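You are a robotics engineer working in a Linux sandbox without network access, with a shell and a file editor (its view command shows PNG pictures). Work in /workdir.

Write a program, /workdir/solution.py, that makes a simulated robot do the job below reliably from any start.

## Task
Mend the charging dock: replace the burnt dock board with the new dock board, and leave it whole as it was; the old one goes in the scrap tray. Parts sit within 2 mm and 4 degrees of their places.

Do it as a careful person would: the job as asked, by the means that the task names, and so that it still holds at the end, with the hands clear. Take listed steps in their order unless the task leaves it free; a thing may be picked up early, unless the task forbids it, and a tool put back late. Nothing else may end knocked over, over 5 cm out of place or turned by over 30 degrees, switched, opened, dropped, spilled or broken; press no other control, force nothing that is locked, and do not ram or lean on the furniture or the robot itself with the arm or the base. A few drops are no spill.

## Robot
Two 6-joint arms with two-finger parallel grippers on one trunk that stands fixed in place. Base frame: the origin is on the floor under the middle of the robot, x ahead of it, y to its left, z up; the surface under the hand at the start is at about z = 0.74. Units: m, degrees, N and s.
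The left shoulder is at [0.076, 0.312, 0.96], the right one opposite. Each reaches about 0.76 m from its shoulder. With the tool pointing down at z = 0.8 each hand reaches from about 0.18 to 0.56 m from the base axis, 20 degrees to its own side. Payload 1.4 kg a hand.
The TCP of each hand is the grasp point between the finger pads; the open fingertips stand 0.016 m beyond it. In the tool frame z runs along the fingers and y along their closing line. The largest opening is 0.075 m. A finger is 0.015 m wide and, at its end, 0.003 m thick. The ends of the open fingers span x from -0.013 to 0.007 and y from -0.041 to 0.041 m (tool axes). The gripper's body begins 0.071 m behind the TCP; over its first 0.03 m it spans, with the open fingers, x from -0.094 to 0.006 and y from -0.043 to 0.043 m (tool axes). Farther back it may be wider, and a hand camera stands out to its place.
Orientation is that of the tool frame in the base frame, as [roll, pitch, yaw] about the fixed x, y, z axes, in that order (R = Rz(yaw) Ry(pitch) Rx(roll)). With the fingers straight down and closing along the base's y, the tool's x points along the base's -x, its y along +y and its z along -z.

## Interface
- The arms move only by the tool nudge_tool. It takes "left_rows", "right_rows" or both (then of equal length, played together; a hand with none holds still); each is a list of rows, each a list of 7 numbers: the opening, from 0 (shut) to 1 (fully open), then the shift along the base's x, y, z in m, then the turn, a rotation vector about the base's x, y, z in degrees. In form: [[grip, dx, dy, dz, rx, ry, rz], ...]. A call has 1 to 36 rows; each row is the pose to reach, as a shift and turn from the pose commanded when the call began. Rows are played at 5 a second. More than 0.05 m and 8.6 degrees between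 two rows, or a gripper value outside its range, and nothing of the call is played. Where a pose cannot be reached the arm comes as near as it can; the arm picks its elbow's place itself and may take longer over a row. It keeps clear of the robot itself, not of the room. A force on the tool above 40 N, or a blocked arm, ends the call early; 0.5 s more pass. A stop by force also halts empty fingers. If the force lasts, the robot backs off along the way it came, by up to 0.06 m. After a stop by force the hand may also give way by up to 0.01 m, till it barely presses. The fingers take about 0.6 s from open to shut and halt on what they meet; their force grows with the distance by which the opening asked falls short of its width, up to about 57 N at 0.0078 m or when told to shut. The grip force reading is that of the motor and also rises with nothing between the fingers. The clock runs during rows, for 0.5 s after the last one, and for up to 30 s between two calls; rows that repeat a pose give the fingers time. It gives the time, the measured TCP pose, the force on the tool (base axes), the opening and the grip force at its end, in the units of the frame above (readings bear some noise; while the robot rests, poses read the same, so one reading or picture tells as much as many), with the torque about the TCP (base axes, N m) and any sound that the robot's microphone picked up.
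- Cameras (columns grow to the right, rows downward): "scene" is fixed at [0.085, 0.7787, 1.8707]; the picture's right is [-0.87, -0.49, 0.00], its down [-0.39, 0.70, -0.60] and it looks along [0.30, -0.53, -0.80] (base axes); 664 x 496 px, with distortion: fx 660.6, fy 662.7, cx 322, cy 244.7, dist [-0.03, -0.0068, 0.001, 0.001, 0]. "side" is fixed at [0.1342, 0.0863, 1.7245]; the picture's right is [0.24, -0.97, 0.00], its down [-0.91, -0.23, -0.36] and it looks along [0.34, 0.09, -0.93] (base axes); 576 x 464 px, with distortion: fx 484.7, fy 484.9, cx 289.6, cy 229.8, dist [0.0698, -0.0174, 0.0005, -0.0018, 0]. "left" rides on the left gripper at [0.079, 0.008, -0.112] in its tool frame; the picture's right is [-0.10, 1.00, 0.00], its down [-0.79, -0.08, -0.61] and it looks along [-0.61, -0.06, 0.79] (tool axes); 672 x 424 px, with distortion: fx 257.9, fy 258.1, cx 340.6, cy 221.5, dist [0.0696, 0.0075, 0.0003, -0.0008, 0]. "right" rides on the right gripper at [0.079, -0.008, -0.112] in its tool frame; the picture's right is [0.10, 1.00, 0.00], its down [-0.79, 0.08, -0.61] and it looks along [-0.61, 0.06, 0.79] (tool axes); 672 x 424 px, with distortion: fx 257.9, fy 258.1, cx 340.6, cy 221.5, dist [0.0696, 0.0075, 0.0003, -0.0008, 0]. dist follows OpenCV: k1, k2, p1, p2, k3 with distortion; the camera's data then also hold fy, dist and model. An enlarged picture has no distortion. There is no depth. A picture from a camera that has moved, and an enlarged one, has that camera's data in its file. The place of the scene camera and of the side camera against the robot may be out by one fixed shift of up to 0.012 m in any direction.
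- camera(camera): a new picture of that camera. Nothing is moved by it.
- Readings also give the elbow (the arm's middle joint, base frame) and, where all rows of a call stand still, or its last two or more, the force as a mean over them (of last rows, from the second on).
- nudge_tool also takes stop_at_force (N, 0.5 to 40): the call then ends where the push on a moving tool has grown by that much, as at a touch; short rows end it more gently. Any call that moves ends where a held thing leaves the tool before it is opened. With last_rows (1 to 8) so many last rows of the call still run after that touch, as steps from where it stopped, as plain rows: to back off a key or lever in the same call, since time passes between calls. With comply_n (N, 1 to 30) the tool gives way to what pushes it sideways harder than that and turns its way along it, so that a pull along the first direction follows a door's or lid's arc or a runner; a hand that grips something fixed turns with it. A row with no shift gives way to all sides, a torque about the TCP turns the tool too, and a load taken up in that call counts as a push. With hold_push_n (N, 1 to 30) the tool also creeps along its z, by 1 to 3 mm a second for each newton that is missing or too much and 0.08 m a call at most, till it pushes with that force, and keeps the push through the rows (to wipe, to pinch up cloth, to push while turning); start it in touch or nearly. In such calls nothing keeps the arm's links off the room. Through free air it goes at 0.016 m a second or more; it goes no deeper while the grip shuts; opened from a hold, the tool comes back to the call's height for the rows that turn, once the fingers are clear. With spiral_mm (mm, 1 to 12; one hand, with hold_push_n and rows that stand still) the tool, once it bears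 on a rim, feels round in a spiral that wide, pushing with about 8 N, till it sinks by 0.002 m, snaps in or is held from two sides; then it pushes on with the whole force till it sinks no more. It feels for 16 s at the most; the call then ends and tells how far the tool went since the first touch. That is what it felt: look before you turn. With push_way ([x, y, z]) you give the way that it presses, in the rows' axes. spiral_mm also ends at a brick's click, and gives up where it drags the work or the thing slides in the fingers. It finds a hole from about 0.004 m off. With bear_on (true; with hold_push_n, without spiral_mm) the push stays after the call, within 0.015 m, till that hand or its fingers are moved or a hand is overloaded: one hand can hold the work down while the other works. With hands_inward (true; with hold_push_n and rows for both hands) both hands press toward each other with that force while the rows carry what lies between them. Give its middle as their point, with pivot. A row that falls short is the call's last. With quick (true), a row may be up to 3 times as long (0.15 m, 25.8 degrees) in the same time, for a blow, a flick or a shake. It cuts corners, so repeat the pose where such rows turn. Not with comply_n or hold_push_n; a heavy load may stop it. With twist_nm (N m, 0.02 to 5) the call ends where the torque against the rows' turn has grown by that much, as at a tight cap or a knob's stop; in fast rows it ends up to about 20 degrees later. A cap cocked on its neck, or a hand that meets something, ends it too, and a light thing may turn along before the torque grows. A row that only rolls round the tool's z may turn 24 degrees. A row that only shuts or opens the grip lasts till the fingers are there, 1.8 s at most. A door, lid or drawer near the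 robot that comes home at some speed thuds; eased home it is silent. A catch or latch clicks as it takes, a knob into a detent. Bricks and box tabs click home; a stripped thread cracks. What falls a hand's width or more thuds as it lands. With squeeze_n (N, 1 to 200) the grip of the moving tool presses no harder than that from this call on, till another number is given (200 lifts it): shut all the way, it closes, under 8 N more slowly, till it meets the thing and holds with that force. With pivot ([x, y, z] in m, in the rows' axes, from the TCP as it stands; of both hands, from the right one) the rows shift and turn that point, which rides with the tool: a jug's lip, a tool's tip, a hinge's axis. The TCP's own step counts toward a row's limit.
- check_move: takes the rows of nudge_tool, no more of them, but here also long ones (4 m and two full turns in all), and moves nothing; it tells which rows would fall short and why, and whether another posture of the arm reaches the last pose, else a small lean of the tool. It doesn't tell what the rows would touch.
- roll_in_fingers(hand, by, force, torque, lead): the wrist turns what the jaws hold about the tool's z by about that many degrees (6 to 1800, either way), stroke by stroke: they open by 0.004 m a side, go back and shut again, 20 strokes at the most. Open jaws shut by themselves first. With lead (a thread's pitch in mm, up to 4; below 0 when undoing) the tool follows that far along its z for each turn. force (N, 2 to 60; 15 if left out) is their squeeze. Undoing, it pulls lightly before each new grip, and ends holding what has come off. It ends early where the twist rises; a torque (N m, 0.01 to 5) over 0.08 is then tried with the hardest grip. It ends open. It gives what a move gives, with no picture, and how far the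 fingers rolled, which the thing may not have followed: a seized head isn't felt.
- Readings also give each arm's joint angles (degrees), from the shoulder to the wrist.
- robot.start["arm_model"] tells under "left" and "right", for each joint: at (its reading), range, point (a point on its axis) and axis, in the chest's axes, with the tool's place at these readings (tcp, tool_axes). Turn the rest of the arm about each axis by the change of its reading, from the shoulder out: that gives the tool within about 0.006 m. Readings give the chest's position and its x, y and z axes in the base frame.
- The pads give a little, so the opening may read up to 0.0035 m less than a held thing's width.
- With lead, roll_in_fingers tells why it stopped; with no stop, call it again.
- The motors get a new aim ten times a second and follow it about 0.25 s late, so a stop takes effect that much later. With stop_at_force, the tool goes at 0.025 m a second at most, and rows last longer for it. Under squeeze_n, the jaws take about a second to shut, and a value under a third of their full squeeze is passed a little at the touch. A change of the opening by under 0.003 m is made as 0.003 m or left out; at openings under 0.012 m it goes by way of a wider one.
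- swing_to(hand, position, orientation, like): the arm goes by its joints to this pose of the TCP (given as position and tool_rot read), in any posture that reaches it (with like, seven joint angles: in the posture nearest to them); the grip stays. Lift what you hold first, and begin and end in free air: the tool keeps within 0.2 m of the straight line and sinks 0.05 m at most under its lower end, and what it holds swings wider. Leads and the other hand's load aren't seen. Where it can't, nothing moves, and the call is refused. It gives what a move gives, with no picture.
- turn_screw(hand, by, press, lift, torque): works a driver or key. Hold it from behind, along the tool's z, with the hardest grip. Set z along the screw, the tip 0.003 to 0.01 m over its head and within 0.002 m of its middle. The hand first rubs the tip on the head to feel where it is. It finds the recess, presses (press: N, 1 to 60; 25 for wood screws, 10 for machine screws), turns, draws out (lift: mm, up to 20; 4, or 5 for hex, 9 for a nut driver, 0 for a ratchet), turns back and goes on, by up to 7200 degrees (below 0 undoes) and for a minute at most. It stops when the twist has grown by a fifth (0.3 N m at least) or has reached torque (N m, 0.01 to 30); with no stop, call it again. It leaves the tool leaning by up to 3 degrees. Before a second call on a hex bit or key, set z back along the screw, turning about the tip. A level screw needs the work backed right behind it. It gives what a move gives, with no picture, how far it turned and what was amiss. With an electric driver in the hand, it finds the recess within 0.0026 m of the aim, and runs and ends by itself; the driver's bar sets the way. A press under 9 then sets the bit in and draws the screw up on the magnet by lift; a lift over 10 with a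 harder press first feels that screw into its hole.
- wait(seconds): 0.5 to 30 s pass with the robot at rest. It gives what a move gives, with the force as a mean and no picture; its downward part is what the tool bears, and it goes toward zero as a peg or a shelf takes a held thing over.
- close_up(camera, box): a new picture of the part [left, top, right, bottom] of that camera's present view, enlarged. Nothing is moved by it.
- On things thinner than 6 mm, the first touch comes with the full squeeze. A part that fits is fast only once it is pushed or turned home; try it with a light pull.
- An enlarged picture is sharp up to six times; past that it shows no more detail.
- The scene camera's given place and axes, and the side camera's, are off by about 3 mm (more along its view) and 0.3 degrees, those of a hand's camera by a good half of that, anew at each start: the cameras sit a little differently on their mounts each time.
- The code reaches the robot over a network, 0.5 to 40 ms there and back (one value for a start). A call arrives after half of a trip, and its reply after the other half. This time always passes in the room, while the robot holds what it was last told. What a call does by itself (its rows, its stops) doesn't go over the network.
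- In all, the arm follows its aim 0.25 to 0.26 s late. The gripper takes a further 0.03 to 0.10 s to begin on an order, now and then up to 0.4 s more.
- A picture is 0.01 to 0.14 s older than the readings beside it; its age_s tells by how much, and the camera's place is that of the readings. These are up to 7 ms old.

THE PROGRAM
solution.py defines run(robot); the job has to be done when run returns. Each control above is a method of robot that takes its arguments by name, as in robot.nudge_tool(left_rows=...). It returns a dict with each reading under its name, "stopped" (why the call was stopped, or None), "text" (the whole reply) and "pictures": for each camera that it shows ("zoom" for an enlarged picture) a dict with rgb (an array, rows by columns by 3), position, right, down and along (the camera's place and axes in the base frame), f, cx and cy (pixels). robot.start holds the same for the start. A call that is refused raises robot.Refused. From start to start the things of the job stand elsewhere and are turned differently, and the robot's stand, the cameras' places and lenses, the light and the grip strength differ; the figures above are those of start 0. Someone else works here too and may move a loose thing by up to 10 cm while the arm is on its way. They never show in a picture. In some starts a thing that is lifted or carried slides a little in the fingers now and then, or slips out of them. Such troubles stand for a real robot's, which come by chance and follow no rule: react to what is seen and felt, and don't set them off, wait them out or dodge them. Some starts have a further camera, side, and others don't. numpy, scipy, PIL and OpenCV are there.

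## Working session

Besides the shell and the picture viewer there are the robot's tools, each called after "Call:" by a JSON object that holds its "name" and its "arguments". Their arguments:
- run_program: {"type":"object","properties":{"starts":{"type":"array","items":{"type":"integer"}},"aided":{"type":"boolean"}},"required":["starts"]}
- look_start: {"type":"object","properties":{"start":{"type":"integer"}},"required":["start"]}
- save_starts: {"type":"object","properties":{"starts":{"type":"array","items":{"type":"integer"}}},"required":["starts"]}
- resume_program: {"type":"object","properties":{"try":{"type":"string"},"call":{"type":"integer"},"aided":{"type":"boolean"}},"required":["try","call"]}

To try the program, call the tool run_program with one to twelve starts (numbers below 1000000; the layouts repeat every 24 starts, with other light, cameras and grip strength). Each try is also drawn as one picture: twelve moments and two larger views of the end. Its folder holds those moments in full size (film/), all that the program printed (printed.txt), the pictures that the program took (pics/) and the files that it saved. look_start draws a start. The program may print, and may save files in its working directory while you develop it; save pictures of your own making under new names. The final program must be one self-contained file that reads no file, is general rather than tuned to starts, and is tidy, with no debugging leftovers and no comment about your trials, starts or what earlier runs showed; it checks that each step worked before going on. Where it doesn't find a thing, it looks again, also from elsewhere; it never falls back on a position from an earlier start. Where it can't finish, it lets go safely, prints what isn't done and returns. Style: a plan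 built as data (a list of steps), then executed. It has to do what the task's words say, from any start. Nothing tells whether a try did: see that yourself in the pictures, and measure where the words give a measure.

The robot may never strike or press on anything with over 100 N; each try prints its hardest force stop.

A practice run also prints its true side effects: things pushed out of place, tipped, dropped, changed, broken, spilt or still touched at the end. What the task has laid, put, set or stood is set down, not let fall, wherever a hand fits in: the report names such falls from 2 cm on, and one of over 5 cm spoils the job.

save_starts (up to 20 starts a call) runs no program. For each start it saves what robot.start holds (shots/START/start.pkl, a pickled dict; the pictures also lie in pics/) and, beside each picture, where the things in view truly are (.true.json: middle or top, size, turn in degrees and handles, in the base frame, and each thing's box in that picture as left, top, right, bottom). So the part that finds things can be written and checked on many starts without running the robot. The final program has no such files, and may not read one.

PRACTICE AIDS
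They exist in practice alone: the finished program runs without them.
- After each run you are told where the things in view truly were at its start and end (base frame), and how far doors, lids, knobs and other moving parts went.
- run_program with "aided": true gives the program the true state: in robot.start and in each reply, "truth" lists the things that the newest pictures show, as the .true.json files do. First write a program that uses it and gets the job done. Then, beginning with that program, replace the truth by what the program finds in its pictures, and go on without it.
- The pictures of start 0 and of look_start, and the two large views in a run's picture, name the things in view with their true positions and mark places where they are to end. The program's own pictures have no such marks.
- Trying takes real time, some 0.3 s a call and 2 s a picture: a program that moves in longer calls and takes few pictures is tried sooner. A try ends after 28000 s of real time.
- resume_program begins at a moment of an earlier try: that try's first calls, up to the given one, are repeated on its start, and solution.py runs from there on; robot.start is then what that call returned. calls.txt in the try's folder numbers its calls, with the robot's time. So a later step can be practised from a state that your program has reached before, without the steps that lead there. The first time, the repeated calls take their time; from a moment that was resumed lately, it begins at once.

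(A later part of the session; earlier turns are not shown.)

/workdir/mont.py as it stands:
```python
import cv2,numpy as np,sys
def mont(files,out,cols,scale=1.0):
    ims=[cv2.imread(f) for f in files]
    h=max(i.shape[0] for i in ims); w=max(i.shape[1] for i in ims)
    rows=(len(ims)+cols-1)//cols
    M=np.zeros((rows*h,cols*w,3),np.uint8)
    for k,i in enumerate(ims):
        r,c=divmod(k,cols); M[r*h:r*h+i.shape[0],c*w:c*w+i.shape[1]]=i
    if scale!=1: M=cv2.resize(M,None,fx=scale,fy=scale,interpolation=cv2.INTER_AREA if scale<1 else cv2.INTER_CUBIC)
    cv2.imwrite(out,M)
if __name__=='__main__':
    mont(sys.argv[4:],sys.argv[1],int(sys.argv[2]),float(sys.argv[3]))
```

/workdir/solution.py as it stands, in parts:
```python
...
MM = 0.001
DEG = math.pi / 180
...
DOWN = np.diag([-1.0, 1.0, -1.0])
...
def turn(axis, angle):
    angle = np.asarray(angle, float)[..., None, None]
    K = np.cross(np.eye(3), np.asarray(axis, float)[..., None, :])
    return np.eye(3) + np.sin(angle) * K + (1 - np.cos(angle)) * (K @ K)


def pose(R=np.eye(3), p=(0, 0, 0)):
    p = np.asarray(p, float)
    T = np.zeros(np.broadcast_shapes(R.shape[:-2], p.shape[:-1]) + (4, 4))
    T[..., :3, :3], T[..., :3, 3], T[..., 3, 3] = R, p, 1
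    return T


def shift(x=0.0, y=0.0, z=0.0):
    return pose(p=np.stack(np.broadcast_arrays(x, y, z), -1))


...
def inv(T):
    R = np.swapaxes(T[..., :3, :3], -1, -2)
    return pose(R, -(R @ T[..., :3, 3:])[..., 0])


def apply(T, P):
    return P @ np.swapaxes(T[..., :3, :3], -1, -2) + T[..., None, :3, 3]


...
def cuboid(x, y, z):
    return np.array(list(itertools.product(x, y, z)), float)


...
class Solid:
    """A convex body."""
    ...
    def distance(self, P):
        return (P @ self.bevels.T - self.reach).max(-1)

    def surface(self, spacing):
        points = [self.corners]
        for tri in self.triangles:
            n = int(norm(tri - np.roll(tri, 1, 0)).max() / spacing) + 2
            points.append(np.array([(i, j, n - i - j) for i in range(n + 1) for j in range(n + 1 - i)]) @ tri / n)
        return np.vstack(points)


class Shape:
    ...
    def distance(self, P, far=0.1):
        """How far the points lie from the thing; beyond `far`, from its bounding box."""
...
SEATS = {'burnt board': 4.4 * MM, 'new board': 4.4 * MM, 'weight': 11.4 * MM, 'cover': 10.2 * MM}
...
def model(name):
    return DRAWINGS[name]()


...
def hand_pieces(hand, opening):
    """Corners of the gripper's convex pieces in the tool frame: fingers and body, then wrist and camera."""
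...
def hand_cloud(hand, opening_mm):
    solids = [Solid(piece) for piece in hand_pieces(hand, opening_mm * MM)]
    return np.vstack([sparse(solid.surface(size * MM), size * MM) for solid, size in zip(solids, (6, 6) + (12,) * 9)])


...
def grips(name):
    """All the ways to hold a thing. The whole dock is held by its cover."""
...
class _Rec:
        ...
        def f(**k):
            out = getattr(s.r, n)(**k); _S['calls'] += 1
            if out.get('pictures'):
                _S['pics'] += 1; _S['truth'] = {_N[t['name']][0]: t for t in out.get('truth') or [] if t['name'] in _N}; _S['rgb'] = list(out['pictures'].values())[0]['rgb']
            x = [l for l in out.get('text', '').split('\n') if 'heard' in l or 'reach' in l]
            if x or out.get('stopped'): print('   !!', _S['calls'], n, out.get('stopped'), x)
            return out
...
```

```bash
cd /workdir && cat runs/010_start11/printed.txt | cut -c1-200 | tail -60; grep -n "def run" -A45 runs/010_start11/solution.py | tail -50
```

```text
go right 7 err [ 1.4  0.3 -1.6] [-0.5 -0.1 -0.1] F [0.5, -0.2, 0.1] 0.0 40.8 None []
go left 7 err [-2.4 -0.2  2.7] [-0.1 -0.  -0.2] F [-2.7, 0.7, -0.7] 0.0751 0.1 None []
go left 1 err [ 0.5  0.1 -0.6] [-0.   0.1 -0.1] F [0.1, 0.1, 0.0] 0.0751 0.0 None []
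fix q 0.76 pe [-0.7 -2.5  1.6] Re [ 0.9 -2.9  0.8] tips [  2.3   2.8 114.7   2.1  13.8 115.2]
go left 2 err [ 0.9 -1.8  2.1] [ 0.4 -0.4  0.4] F [-1.5, 1.3, 0.4] 0.0751 0.2 None []
go left 1 err [ 0.9  0.7 -1.1] [ 0.   0.1 -0.1] F [0.2, 0.2, 1.1] 0.0751 0.0 None []
fix q 0.8 pe [-1.2 -3.4  1.5] Re [ 1.  -3.1  0.6] tips [ 0.2  4.3 77.8  0.3 15.3 77.8]
go left 4 err [-18.3  -6.1 -28.8] [-0.2 -0.2 -0.2] F [-2.2, -0.4, -0.6] 0.0751 0.0 None ['left hand out of reach, approached as far as the arm can: row 3 (row 3: joint 4 at its end (1 is at the should
go right 17 err [-3.1 -2.2  1.2] [-0.7  1.1 -0. ] F [-0.9, -1.3, 0.3] 0.0 40.6 None []
go right 3 err [ 1.7 -0.3 -1.2] [ 0.1 -0.1  0.1] F [-0.3, -2.7, 0.1] 0.0 40.3 None []
go right 1 err [1.5 1.9 0.3] [ 0.5 -0.3  0.2] F [1.2, 1.6, -0.7] 0.0 40.7 None []
fix q 0.56 pe [-14.1   1.6  -0.1] Re [ 4.6 -1.5  0.4] tips [ -3.4 -40.6  75.6 -14.3 -40.   74.6]
go right 2 err [-2.4  2.3  3.9] [ 0.4 -0.2 -0.4] F [-1.4, -3.2, 0.8] 0.0 40.9 None []
go right 1 err [-0.2  0.  -0.9] [-0.4 -0.1  0.2] F [-0.5, -1.8, 0.5] 0.0 40.8 None []
fix q 0.62 pe [-16.9   5.9  -0.4] Re [ 4.2 -1.9  0.3] tips [  0.4 -17.1  54.5 -10.4 -16.4  52.5]
go right 2 err [ 1.2 -2.5  2.6] [-0.3  0.1 -0.1] F [-0.1, 0.1, 0.2] 0.0 40.5 None []
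go right 1 err [-0.7  0.9 -1.9] [-0.3  0.1  0.1] F [-1.7, -3.7, -0.2] 0.0 40.9 None []
go left 3 err [-2.6  2.  -5. ] [0.3 0.8 0. ] F [-2.2, 1.1, -0.1] 0.0751 0.1 None []
go left 6 err [ 0.9 -0.7  6.4] [-0.3 -0.7  0.1] F [0.1, -0.4, -0.1] 0.0751 0.0 None []
go left 1 err [-0.1  0.6 -0.8] [-0.1 -0.1  0.1] F [0.1, -0.5, 0.9] 0.0751 0.0 None []
go left 1 err [-1.4 -0.3 -0.8] [0.1 0.  0. ] F [-2.8, 1.1, 0.5] 0.0751 0.0 None []
grip 0.0551 53.0 [0.1, 1.6, 0.7] None
fix q 0.66 pe [-15.1   7.7  -0.4] Re [ 4.2 -1.9  0.2] tips [ 4.  -3.9 40.8 -6.9 -3.2 39. ]
go right 1 err [-2.1  0.6  0.1] [-0.1  0.  -0.1] F [-0.1, -2.7, 0.5] 0.0 40.2 None []
go right 1 err [ 1.9 -1.  -3.3] [ 0.4 -0.1 -0.3] F [1.0, 1.9, -0.1] 0.0 41.1 None []
go right 1 err [-0.4 -1.9 -3.8] [-0.4  0.3  0.3] F [-1.2, -0.9, -0.1] 0.0 40.7 None []
fix q 0.67 pe [-14.5   6.9  -0.7] Re [ 3.9 -1.9 -0. ] tips [ 7.9 -1.7 34.4 -2.9 -1.1 32.5]
go right 2 err [1.1 0.7 7.1] [ 0.1 -0.1  0. ] F [-0.2, 0.7, -0.5] 0.0 41.0 None []
fix q 0.68 pe [-14.1   7.   -0.4] Re [ 3.9 -1.8 -0. ] tips [ 5.   0.8 38.8 -5.8  1.5 37. ]
grip 0.0 40.6 [-0.8, -0.6, 0.0] None
push None []
    right (0, 0, -2) F [2.4, 1.2, 2.4] p [433.7 133.  785.3] rot [-0.5  0.5  0.1] w 0.0 dq [ 0.4  0.6  1.1  2.3 -0.9  0.8]
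    left (0, 0, 0) F [-0.9, 1.5, 1.2] p [441.6 147.4 799.4] rot [ 0.   0.2 -0.1] w 0.0551 dq [ 0.3  0.6 -0.1  0.4 -0.3 -0.1]
fix q 0.68 pe [-14.5   7.2   0.1] Re [ 3.9 -2.  -0. ] tips [ 6.1 -1.8 34.3 -4.7 -1.2 32.4]
push None []
    right (0, 0, -4) F [2.5, 1.4, 3.0] p [433.9 133.  783.8] rot [-0.3 -0.4 -0. ] w 0.0 dq [0.5 0.3 0.1 2.1 0.7 0.5]
    left (0, 0, 2) F [-0.8, 0.5, -0.8] p [441.3 147.5 799.7] rot [-0.   0.3 -0. ] w 0.0551 dq [ 0.1  0.7 -0.2  1.   0.2 -0.2]
push None []
    right (0, 0, -6) F [0.7, -1.0, 6.2] p [433.8 133.1 782.8] rot [-0.3 -0.5 -0.1] w 0.0 dq [ 0.6  0.4 -0.2 -0.4 -0.6  0. ]
    left (0, 0, 4) F [0.5, 1.1, -2.7] p [441.3 147.4 800.1] rot [-0.   0.4 -0.2] w 0.0551 dq [ 0.4  1.  -0.3  2.6 -0.5 -0.3]
push None []
    right (0, 0, -8) F [1.2, 0.4, 8.0] p [433.7 132.8 782.4] rot [-0.5 -0.5 -0. ] w 0.0 dq [ 0.4  0.4 -0.   1.3  0.1  0. ]
    left (0, 0, 6) F [0.5, -1.1, -5.1] p [441.2 147.6 800.2] rot [-0.1  0.3 -0.1] w 0.0551 dq [-0.3  0.6  0.   1.7  0.6 -0.3]
push None []
    right (0, 0, -10) F [1.6, -0.1, 11.3] p [433.1 132.5 782.2] rot [-0.5 -0.5 -0. ] w 0.0 dq [ 0.7  0.8  0.3  1.4 -1.3  0.2]
    left (0, 0, 8) F [2.2, 0.5, -6.5] p [441.2 147.7 800.4] rot [-0.2  0.2 -0.1] w 0.0551 dq [ 0.3  0.7  0.4  2.1 -1.2 -0.2]
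fix q 0.66 pe [-14.2   7.8   2.4] Re [ 4.4 -2.3  0. ] tips [ 5.9 -1.9 33.7 -4.9 -1.2 31.9]
push None ['heard: pop']
    right (0, 0, -12) F [-1.0, 0.3, 11.5] p [433.8 132.9 781.3] rot [-0.1 -0.6 -0.1] w 0.0 dq [-0.3  0.2 -0.3 -0.2  1.2 -0.6]
    left (0, 0, 10) F [0.7, -0.1, -7.3] p [440.7 148.2 807.6] rot [-0.4  0.1 -0.2] w 0.0551 dq [-0.1  0.1  0.3  1.8 -0.3 -0.3]
395:def run(robot):
396-    x = Y(robot); d = tr(robot)['dock cover']; h = 'left'; k='right'
397-    D = flat(*d['centre'][:2], 0.74, d['yaw']); C = D
398-    G = rot('z', 90) @ DOWN; sh = dock_shape(); mid=D[:3,3]+(0,0,.03)
399-    R=rot('z',-105+180)@rot('y',-40)@rot('z',105)@DOWN
400-    tips=np.array([(a,b,16) for a in (-3,6) for b in (-2.5,2.5)])*MM
401-    c=tips@R.T; c=c[c[:,2]<c[:,2].min()+.0015].mean(0); H=lambda *o: D@pose(R,np.array([0,-.0025,.033])-c+o)
402-    x.go(k, pose(DOWN,(.25,-.3,1.0)), 0)
403-    x.go(h, D @ pose(G, (0, 0.01, 0.13)), 1, again=1)
404-    x.fix(h, sh, C)
405-    x.go(h, D @ pose(G, (0, 0.011, 0.095)), 1, again=1)
406-    x.fix(h, sh, C, 6, x.zoom(h, mid, .17), .3)
407-    x.go(h, D @ pose(G, (0, 0.08, 0.19)), 1)
408-    x.go(k, H(.05,-.05,.10), 0)
409-    x.go(k, H(0,-.03,.04), 0, again=1)
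410-    x.fix(k, sh, C, 100)
411-    x.go(k, H(0,-.015,.02), 0, again=1)
412-    x.fix(k, sh, C, 10, x.zoom(k, mid, .2), .3)
413-    x.go(k, H(0,-.006,.007), 0, again=1,step=.01)
414-    x.go(h, D @ pose(G, (0, 0.011, 0.12)), 1)
415-    x.go(h, D @ pose(G, (0, 0.011, 0.062)), 1, again=2, step=.01)
416-    x.setgrip(h, 0)
417-    x.fix(k, sh, C, 20, x.zoom(k, mid, .2), .5)
418-    x.go(k, H(0,0,.003), 0, step=.01, again=2)
419-    x.fix(k, sh, C, 6, x.zoom(k, mid, .17), .3)
420-    x.go(k, H(0,0,-.004), 0, step=.003)
421-    x.fix(k, sh, C, 3, x.zoom(k, mid, .17), .3)
422-    x.setgrip(k,0); x.sync()
423-    Rk,Rh=read_pose(x.r,k)[:3,:3],read_pose(x.r,h)[:3,:3]; z0=x.r['left_position'][2]
424-    for F in range(0,28,2):
425-        x.push({k:(Rk,None,(0,0,-F-2)),h:(Rh,None,(0,0,F))},n=2)
426-        if F%8==0: x.fix(k, sh, C, 1, x.zoom(k, mid, .17), .3)
427-        if x.r['left_position'][2]-z0>.004+F*.0002 or x.r['stopped']: break
428-    x.zoom(k, mid, .17); x.zoom('scene', mid, .2)
429-    x.save()
```

```bash
cd /workdir && python3 mont.py v/a.png 2 1.0 runs/016_start11/f028_base.jpg runs/016_start11/f029_base.jpg runs/016_start11/f021_cover.jpg runs/016_start11/f046_burntboard.jpg
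```

```text
(no output)
```

View /workdir/v/a.png

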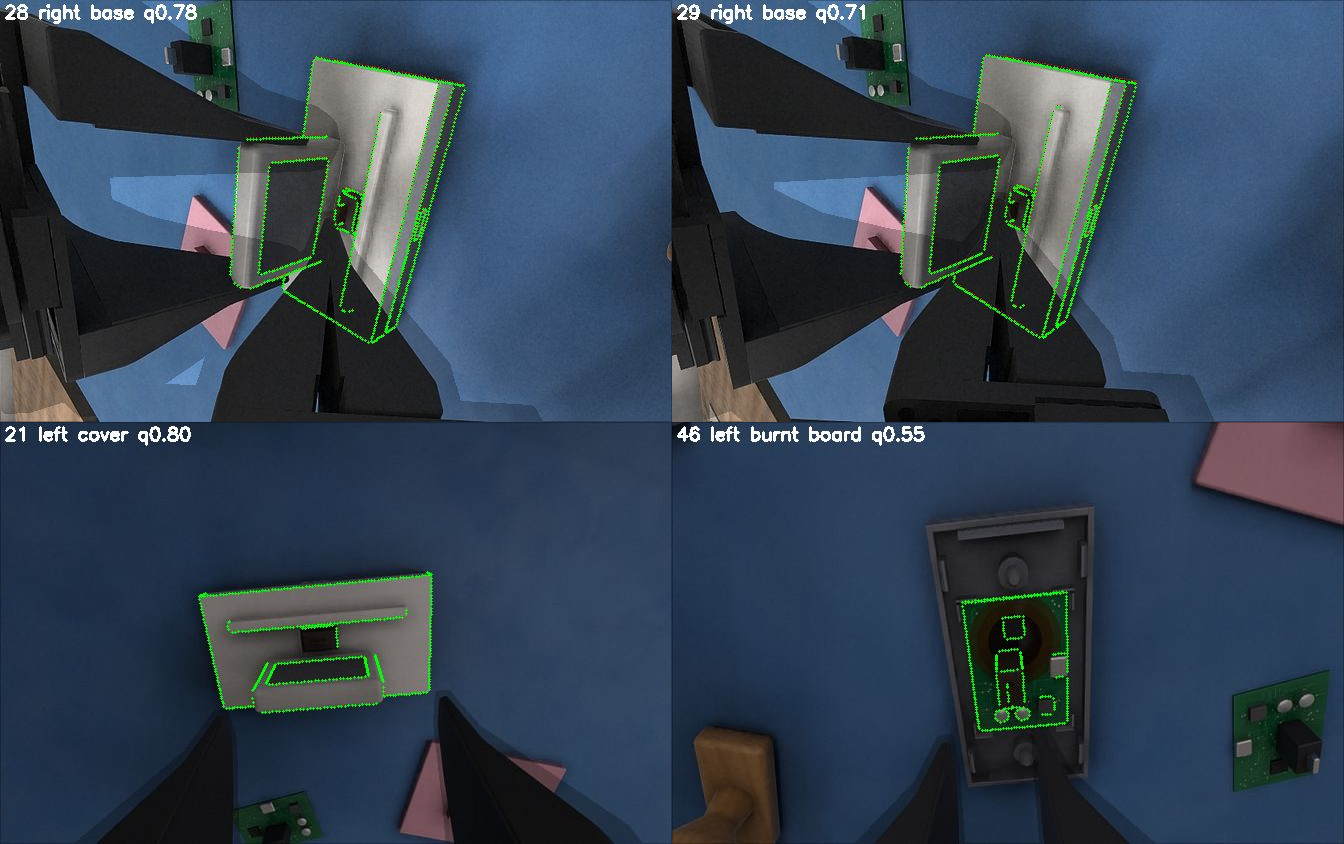

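```bash
cd /workdir && cat t11.py; cat > t13.py <<'EOF'
from solution import *
import time
finger=[Solid(p) for p in hand_pieces('left',0.0)[:2]]
plug=model('burnt board').solids[2]
PL=plug.surface(0.3*MM)+Z*SEATS['burnt board']
for side, lean, roll in itertools.product((-120, -105, -90, -75, -60), (30,35, 42, 50), (60,75, 90, 105, 120, 135,-60,-75,-90,-105,-120,-135)):
    R = turn(Z, (side + 180) * DEG) @ turn(Y, -lean * DEG) @ turn(Z, roll * DEG) @ DOWN
    ends=cuboid((-4.5,7),(-3,3),(16,))*MM@R.T
    low=ends[np.argsort(ends[:,2])[:2]]
    p=np.array([-low[:,0].mean(),3.5*MM-ends[:,1].max(),0.036-ends[:,2].min()])
    for k in range(120):
        Q=apply(inv(pose(R,p)),PL)
        if min(f.distance(Q).min() for f in finger)<0: break
        p[2]-=0.1*MM
    e=(low+p)/MM
    T=pose(R,p); P=apply(T,np.vstack([f.surface(1*MM) for f in finger]))
    lip=model('cover').solids[5].distance(P-Z*SEATS['cover']).min()
    if abs(R[2,0])<.3 and abs(R[1,0])<.4:
      gaps=[]
      for t in (-12,0,8):
        g=[g for g in grips('base') if g.hand=='left' and g.tilt==t and g.pose[1,0]<-.5 and g.cost<.5][0]
        tr=cKDTree(apply(g.pose,hand_cloud('left',55)))
        gaps.append(min(tr.query(apply(shift(z=dz)@T,hand_cloud('right',0)))[0].min() for dz in (0,.006))/MM)
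      print(side,lean,roll,e.round(1).tolist(),'lip %.1f'%(lip/MM),np.round(gaps,0))
EOF
python3 t13.py
```

```text
import pickle,time,glob,json,sys
for f in sorted(glob.glob('src/p[0-5]*.py')): exec(open(f).read())
np.set_printoptions(precision=3,suppress=True,linewidth=200)
NAMES={'base':'dock base','new board':'new dock board','tray':'scrap tray','rest':'board rest','stamp':'rubber stamp','leaflet':'leaflet'}
def setup(s):
  st=pickle.load(open(f'shots/{s}/start.pkl','rb')); w=World(st); truth={}
  for f in glob.glob(f'shots/{s}/pics/*.true.json'):
      d=json.load(open(f))
      for t in (d if isinstance(d,list) else d['things']): truth[t['name']]=t
  for p in ('burnt board','weight','cover'): w.put(p,'base',shift(z=SEATS[p]),spread(.5,.5))
  for n,k in NAMES.items():
      if k in truth: w.put(n,None,flat(*truth[k]['centre'][:2],truth[k]['yaw']*DEG,truth[k]['centre'][2]-.014 if n=='new board' else TABLE),spread(1,1))
  best=[]
  for cam in ('side','scene'):
      pic=Picture(st['pictures'][cam]); w.mask_robot(pic,cam)
      best+=sweep(pic,w.at(cam+' camera'),Figure(w.members('leaflet')),((.65,1.0),(-.4,.5)),np.radians([-110,-100,-90,-80,-70]))
  sc,T=max(best,key=lambda b:b[0]); w.put('leaflet',None,T,spread(1,1)); print(s,'leaf',round(sc,2),P(T),truth.get('leaflet',{}).get('centre'),truth.get('leaflet',{}).get('yaw'))
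  return w
def P(T): return f'({T[0,3]:.2f},{T[1,3]:.2f},{heading(T)/DEG:.0f})'
if __name__=='__main__':
  t=time.time(); print(len(pulls()),time.time()-t)
  for s in map(int,sys.argv[1:]):
    w=setup(s); pl=Planner(w); t=time.time(); docks,costs=pl.work_places(); i=costs.argmin()
    c,way=pl.best_pull(docks[i],pl.pull_estimates(docks[i:i+1])[0])
    line=f'{s} {P(docks[0])} {costs[0]:.1f} -> {P(docks[i])} {costs[i]:.1f} pull {c:.1f} {way.grip.hand[0]}{way.grip.tilt} n{len(costs)} {time.time()-t:.0f}s'
    def go(name,goals,prices,seat=None):
        global line
        line+=f' |{name[:5]}'; t=time.time()
        for k in range(4):
            try: g,i,T=pl.leg(name,goals,prices,seat)
            except Mishap as e: line+=str(e); return
            line+=f' {g.hand[0]}{g.tilt}'+(P(T) if seat is None or i is None else '')
            if i is not None and seat: w.put(name,seat,inv(w.at(seat))@T,spread(1,1))
            else: w.put(name,None,T,spread(1,1))
            if i is not None: break
        if time.time()-t>3: line+=f' {time.time()-t:.0f}s'
    home=w.at('base')
    if costs[0]>costs[i]+2: go('base',docks[1:],costs[1:])
    for n in ('cover','weight'):
        sp,pr=pl.free_spots(n); go(n,sp,pr+remoteness(sp,w.at(n)))
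    g=w.at('tray')@flat(0,0,np.arange(12)*math.pi/6,4*MM); go('burnt board',g,np.zeros(12),'tray')
    for n in ('new board','weight','cover'): go(n,(w.at('base')@shift(z=SEATS[n]))[None],np.zeros(1),'base')
    go('base',home[None],np.zeros(1))
    print(line,flush=True)
-120 30 105 [[-5.5, -1.6, 32.4], [5.5, -4.9, 33.9]] lip 8.9 [3. 0. 1.]
-120 30 120 [[0.2, -1.9, 32.0], [-0.2, 3.5, 34.6]] lip 9.7 [5. 2. 1.]
-120 30 -60 [[0.2, -1.9, 31.7], [-0.2, 3.5, 34.3]] lip 9.6 [2. 1. 1.]
-120 30 -75 [[-5.5, -1.6, 32.4], [5.5, -4.9, 33.9]] lip 8.9 [3. 3. 2.]
-120 35 105 [[-5.4, -1.4, 32.2], [5.4, -4.8, 33.9]] lip 9.0 [2. 2. 1.]
-120 35 120 [[0.2, -1.7, 32.0], [-0.2, 3.5, 35.0]] lip 9.0 [5. 3. 2.]
-120 35 -60 [[0.2, -1.7, 31.7], [-0.2, 3.5, 34.7]] lip 9.7 [2. 4. 2.]
-120 35 -75 [[-5.4, -1.4, 32.2], [5.4, -4.8, 33.9]] lip 8.8 [4. 2. 2.]
-120 42 105 [[-5.4, -1.0, 32.0], [5.4, -4.6, 34.0]] lip 8.9 [3. 4. 1.]
-120 42 -75 [[-5.4, -1.0, 32.0], [5.4, -4.6, 34.0]] lip 8.6 [19.  4.  3.]
-120 50 105 [[-5.3, -0.5, 31.6], [5.3, -4.4, 33.9]] lip 8.3 [5. 6. 5.]
-120 50 -75 [[-5.3, -0.5, 31.6], [5.3, -4.4, 33.9]] lip 8.2 [19.  5.  4.]
-105 30 90 [[5.6, -4.5, 32.9], [-5.6, -1.5, 32.9]] lip 8.5 [3. 1. 2.]
-105 30 105 [[-5.7, -1.8, 31.5], [5.7, -2.1, 33.0]] lip 9.5 [7. 2. 2.]
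-105 30 120 [[0.9, -3.9, 32.9], [-0.9, 1.3, 35.5]] lip 7.9 [13.  4.  2.]
-105 30 -60 [[0.9, -3.9, 32.9], [-0.9, 1.3, 35.5]] lip 8.9 [3. 1. 1.]
-105 30 -75 [[-5.7, -1.8, 31.5], [5.7, -2.1, 33.0]] lip 9.6 [4. 2. 1.]
-105 30 -90 [[-5.6, -1.5, 32.9], [5.6, -4.5, 32.9]] lip 8.2 [6. 3. 1.]
-105 35 90 [[-5.6, -1.2, 32.9], [5.6, -4.2, 32.9]] lip 8.7 [5. 2. 2.]
-105 35 105 [[-5.7, -1.5, 31.4], [5.7, -2.0, 33.1]] lip 9.1 [8. 9. 2.]
-105 35 120 [[0.9, -3.4, 32.9], [-0.9, 1.5, 35.9]] lip 7.6 [14.  4.  2.]
-105 35 -60 [[0.9, -3.4, 32.9], [-0.9, 1.5, 35.9]] lip 9.3 [5. 2. 1.]
-105 35 -75 [[-5.7, -1.5, 31.4], [5.7, -2.0, 33.1]] lip 9.6 [8. 3. 3.]
-105 35 -90 [[5.6, -4.2, 32.9], [-5.6, -1.2, 32.9]] lip 8.0 [16.  2.  2.]
-105 42 90 [[-5.6, -0.8, 32.9], [5.6, -3.8, 32.9]] lip 8.4 [7. 6. 5.]
-105 42 105 [[-5.7, -1.1, 31.3], [5.7, -1.8, 33.3]] lip 7.9 [ 9. 10.  8.]
-105 42 -75 [[-5.7, -1.1, 31.3], [5.7, -1.8, 33.3]] lip 8.8 [15.  4.  3.]
-105 42 -90 [[5.6, -3.8, 32.9], [-5.6, -0.8, 32.9]] lip 7.7 [16.  5.  3.]
-105 50 90 [[-5.6, -0.2, 32.9], [5.6, -3.2, 32.9]] lip 7.8 [9. 9. 8.]
-105 50 105 [[-5.6, -0.5, 31.3], [5.6, -1.5, 33.6]] lip 6.7 [10. 11. 12.]
-105 50 -75 [[-5.6, -0.5, 31.3], [5.6, -1.5, 33.6]] lip 7.9 [17.  5.  3.]
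-105 50 -90 [[5.6, -3.2, 32.9], [-5.6, -0.2, 32.9]] lip 7.2 [17. 17.  6.]
-90 30 75 [[5.6, -4.1, 32.7], [-5.6, -1.5, 34.2]] lip 8.6 [5. 2. 1.]
-90 30 90 [[5.8, -1.7, 31.6], [-5.8, -1.7, 31.6]] lip 9.7 [4. 2. 1.]
-90 30 105 [[-5.6, -4.1, 32.7], [5.6, -1.5, 34.2]] lip 7.9 [10.  2.  1.]
-90 30 -75 [[-5.6, -4.1, 32.7], [5.6, -1.5, 34.2]] lip 8.6 [7. 2. 2.]
-90 30 -90 [[-5.8, -1.7, 31.6], [5.8, -1.7, 31.6]] lip 9.7 [8. 4. 2.]
-90 30 -105 [[5.6, -4.1, 32.7], [-5.6, -1.5, 34.2]] lip 7.9 [13.  4.  2.]
-90 35 75 [[5.6, -3.7, 32.7], [-5.6, -1.2, 34.4]] lip 8.9 [4. 2. 1.]
-90 35 90 [[-5.8, -1.4, 31.6], [5.8, -1.4, 31.6]] lip 9.8 [10.  3.  1.]
-90 35 105 [[-5.6, -3.7, 32.7], [5.6, -1.2, 34.4]] lip 7.6 [15.  3.  2.]
-90 35 -75 [[-5.6, -3.7, 32.7], [5.6, -1.2, 34.4]] lip 8.9 [8. 3. 1.]
-90 35 -90 [[5.8, -1.4, 31.6], [-5.8, -1.4, 31.6]] lip 9.8 [10. 10.  2.]
-90 35 -105 [[5.6, -3.7, 32.7], [-5.6, -1.2, 34.4]] lip 7.6 [13. 12.  2.]
-90 42 75 [[5.6, -3.0, 32.6], [-5.6, -0.8, 34.6]] lip 8.6 [11.  4.  2.]
-90 42 90 [[-5.8, -1.0, 31.5], [5.8, -1.0, 31.5]] lip 8.9 [12.  2.  3.]
-90 42 105 [[-5.6, -3.0, 32.6], [5.6, -0.8, 34.6]] lip 7.1 [15. 10.  1.]
-90 42 -75 [[-5.6, -3.0, 32.6], [5.6, -0.8, 34.6]] lip 8.6 [11.  9.  3.]
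-90 42 -90 [[5.8, -1.0, 31.5], [-5.8, -1.0, 31.5]] lip 8.9 [11. 12. 11.]
-90 42 -105 [[5.6, -3.0, 32.6], [-5.6, -0.8, 34.6]] lip 7.1 [14. 14. 10.]
-90 50 75 [[5.6, -2.1, 32.1], [-5.6, -0.2, 34.4]] lip 7.7 [13.  8.  4.]
-90 50 90 [[-5.8, -0.4, 31.5], [5.8, -0.4, 31.5]] lip 8.0 [13. 14.  4.]
-90 50 105 [[-5.6, -2.1, 32.1], [5.6, -0.2, 34.4]] lip 6.1 [15. 16. 10.]
-90 50 -75 [[-5.6, -2.1, 32.1], [5.6, -0.2, 34.4]] lip 7.7 [13. 12. 10.]
-90 50 -90 [[5.8, -0.4, 31.5], [-5.8, -0.4, 31.5]] lip 8.0 [13. 14. 13.]
-90 50 -105 [[5.6, -2.1, 32.1], [-5.6, -0.2, 34.4]] lip 6.1 [14. 15. 15.]
-75 30 60 [[-0.9, -3.9, 32.9], [0.9, 1.3, 35.5]] lip 8.9 [2. 1. 1.]
-75 30 75 [[5.7, -1.8, 31.5], [-5.7, -2.1, 33.0]] lip 9.6 [4. 2. 1.]
-75 30 90 [[5.6, -1.5, 32.9], [-5.6, -4.5, 32.9]] lip 8.2 [4. 3. 2.]
-75 30 -90 [[-5.6, -4.5, 32.9], [5.6, -1.5, 32.9]] lip 8.5 [3. 1. 1.]
-75 30 -105 [[5.7, -1.8, 31.5], [-5.7, -2.1, 33.0]] lip 9.5 [7. 2. 2.]
-75 30 -120 [[-0.9, -3.9, 32.9], [0.9, 1.3, 35.5]] lip 7.9 [13.  3.  1.]
-75 35 60 [[-0.9, -3.4, 32.9], [0.9, 1.5, 35.9]] lip 9.3 [5. 2. 1.]
-75 35 75 [[5.7, -1.5, 31.4], [-5.7, -2.0, 33.1]] lip 9.6 [3. 2. 3.]
-75 35 90 [[-5.6, -4.2, 32.9], [5.6, -1.2, 32.9]] lip 8.0 [11.  2.  2.]
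-75 35 -90 [[5.6, -1.2, 32.9], [-5.6, -4.2, 32.9]] lip 8.7 [5. 2. 1.]
-75 35 -105 [[5.7, -1.5, 31.4], [-5.7, -2.0, 33.1]] lip 9.1 [8. 9. 2.]
-75 35 -120 [[-0.9, -3.4, 32.9], [0.9, 1.5, 35.9]] lip 7.6 [14.  6.  2.]
-75 42 75 [[5.7, -1.1, 31.3], [-5.7, -1.8, 33.3]] lip 8.8 [15.  5.  2.]
-75 42 90 [[-5.6, -3.8, 32.9], [5.6, -0.8, 32.9]] lip 7.7 [17.  4.  2.]
-75 42 -90 [[5.6, -0.8, 32.9], [-5.6, -3.8, 32.9]] lip 8.4 [7. 6. 3.]
-75 42 -105 [[5.7, -1.1, 31.3], [-5.7, -1.8, 33.3]] lip 7.9 [ 9. 10.  7.]
-75 50 75 [[5.6, -0.5, 31.3], [-5.6, -1.5, 33.6]] lip 7.9 [17.  5.  5.]
-75 50 90 [[-5.6, -3.2, 32.9], [5.6, -0.2, 32.9]] lip 7.2 [18. 16.  4.]
-75 50 -90 [[5.6, -0.2, 32.9], [-5.6, -3.2, 32.9]] lip 7.8 [8. 9. 8.]
-75 50 -105 [[5.6, -0.5, 31.3], [-5.6, -1.5, 33.6]] lip 6.7 [10. 11. 11.]
-60 30 60 [[-0.2, -1.9, 31.7], [0.2, 3.5, 34.3]] lip 9.6 [2. 2. 2.]
-60 30 75 [[5.5, -1.6, 32.4], [-5.5, -4.9, 33.9]] lip 8.9 [5. 2. 1.]
-60 30 -105 [[5.5, -1.6, 32.4], [-5.5, -4.9, 33.9]] lip 8.9 [3. 2. 2.]
-60 30 -120 [[-0.2, -1.9, 32.0], [0.2, 3.5, 34.6]] lip 9.7 [5. 3. 2.]
-60 35 60 [[-0.2, -1.7, 31.7], [0.2, 3.5, 34.7]] lip 9.7 [4. 3. 1.]
-60 35 75 [[5.4, -1.4, 32.2], [-5.4, -4.8, 33.9]] lip 8.8 [5. 3. 2.]
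-60 35 -105 [[5.4, -1.4, 32.2], [-5.4, -4.8, 33.9]] lip 9.0 [3. 3. 2.]
-60 35 -120 [[-0.2, -1.7, 32.0], [0.2, 3.5, 35.0]] lip 9.0 [5. 3. 3.]
-60 42 75 [[5.4, -1.0, 32.0], [-5.4, -4.6, 34.0]] lip 8.6 [18.  4.  3.]
-60 42 -105 [[5.4, -1.0, 32.0], [-5.4, -4.6, 34.0]] lip 8.9 [5. 4. 2.]
-60 50 75 [[5.3, -0.5, 31.6], [-5.3, -4.4, 33.9]] lip 8.2 [19.  8.  4.]
-60 50 -105 [[5.3, -0.5, 31.6], [-5.3, -4.4, 33.9]] lip 8.3 [5. 6. 5.]
```

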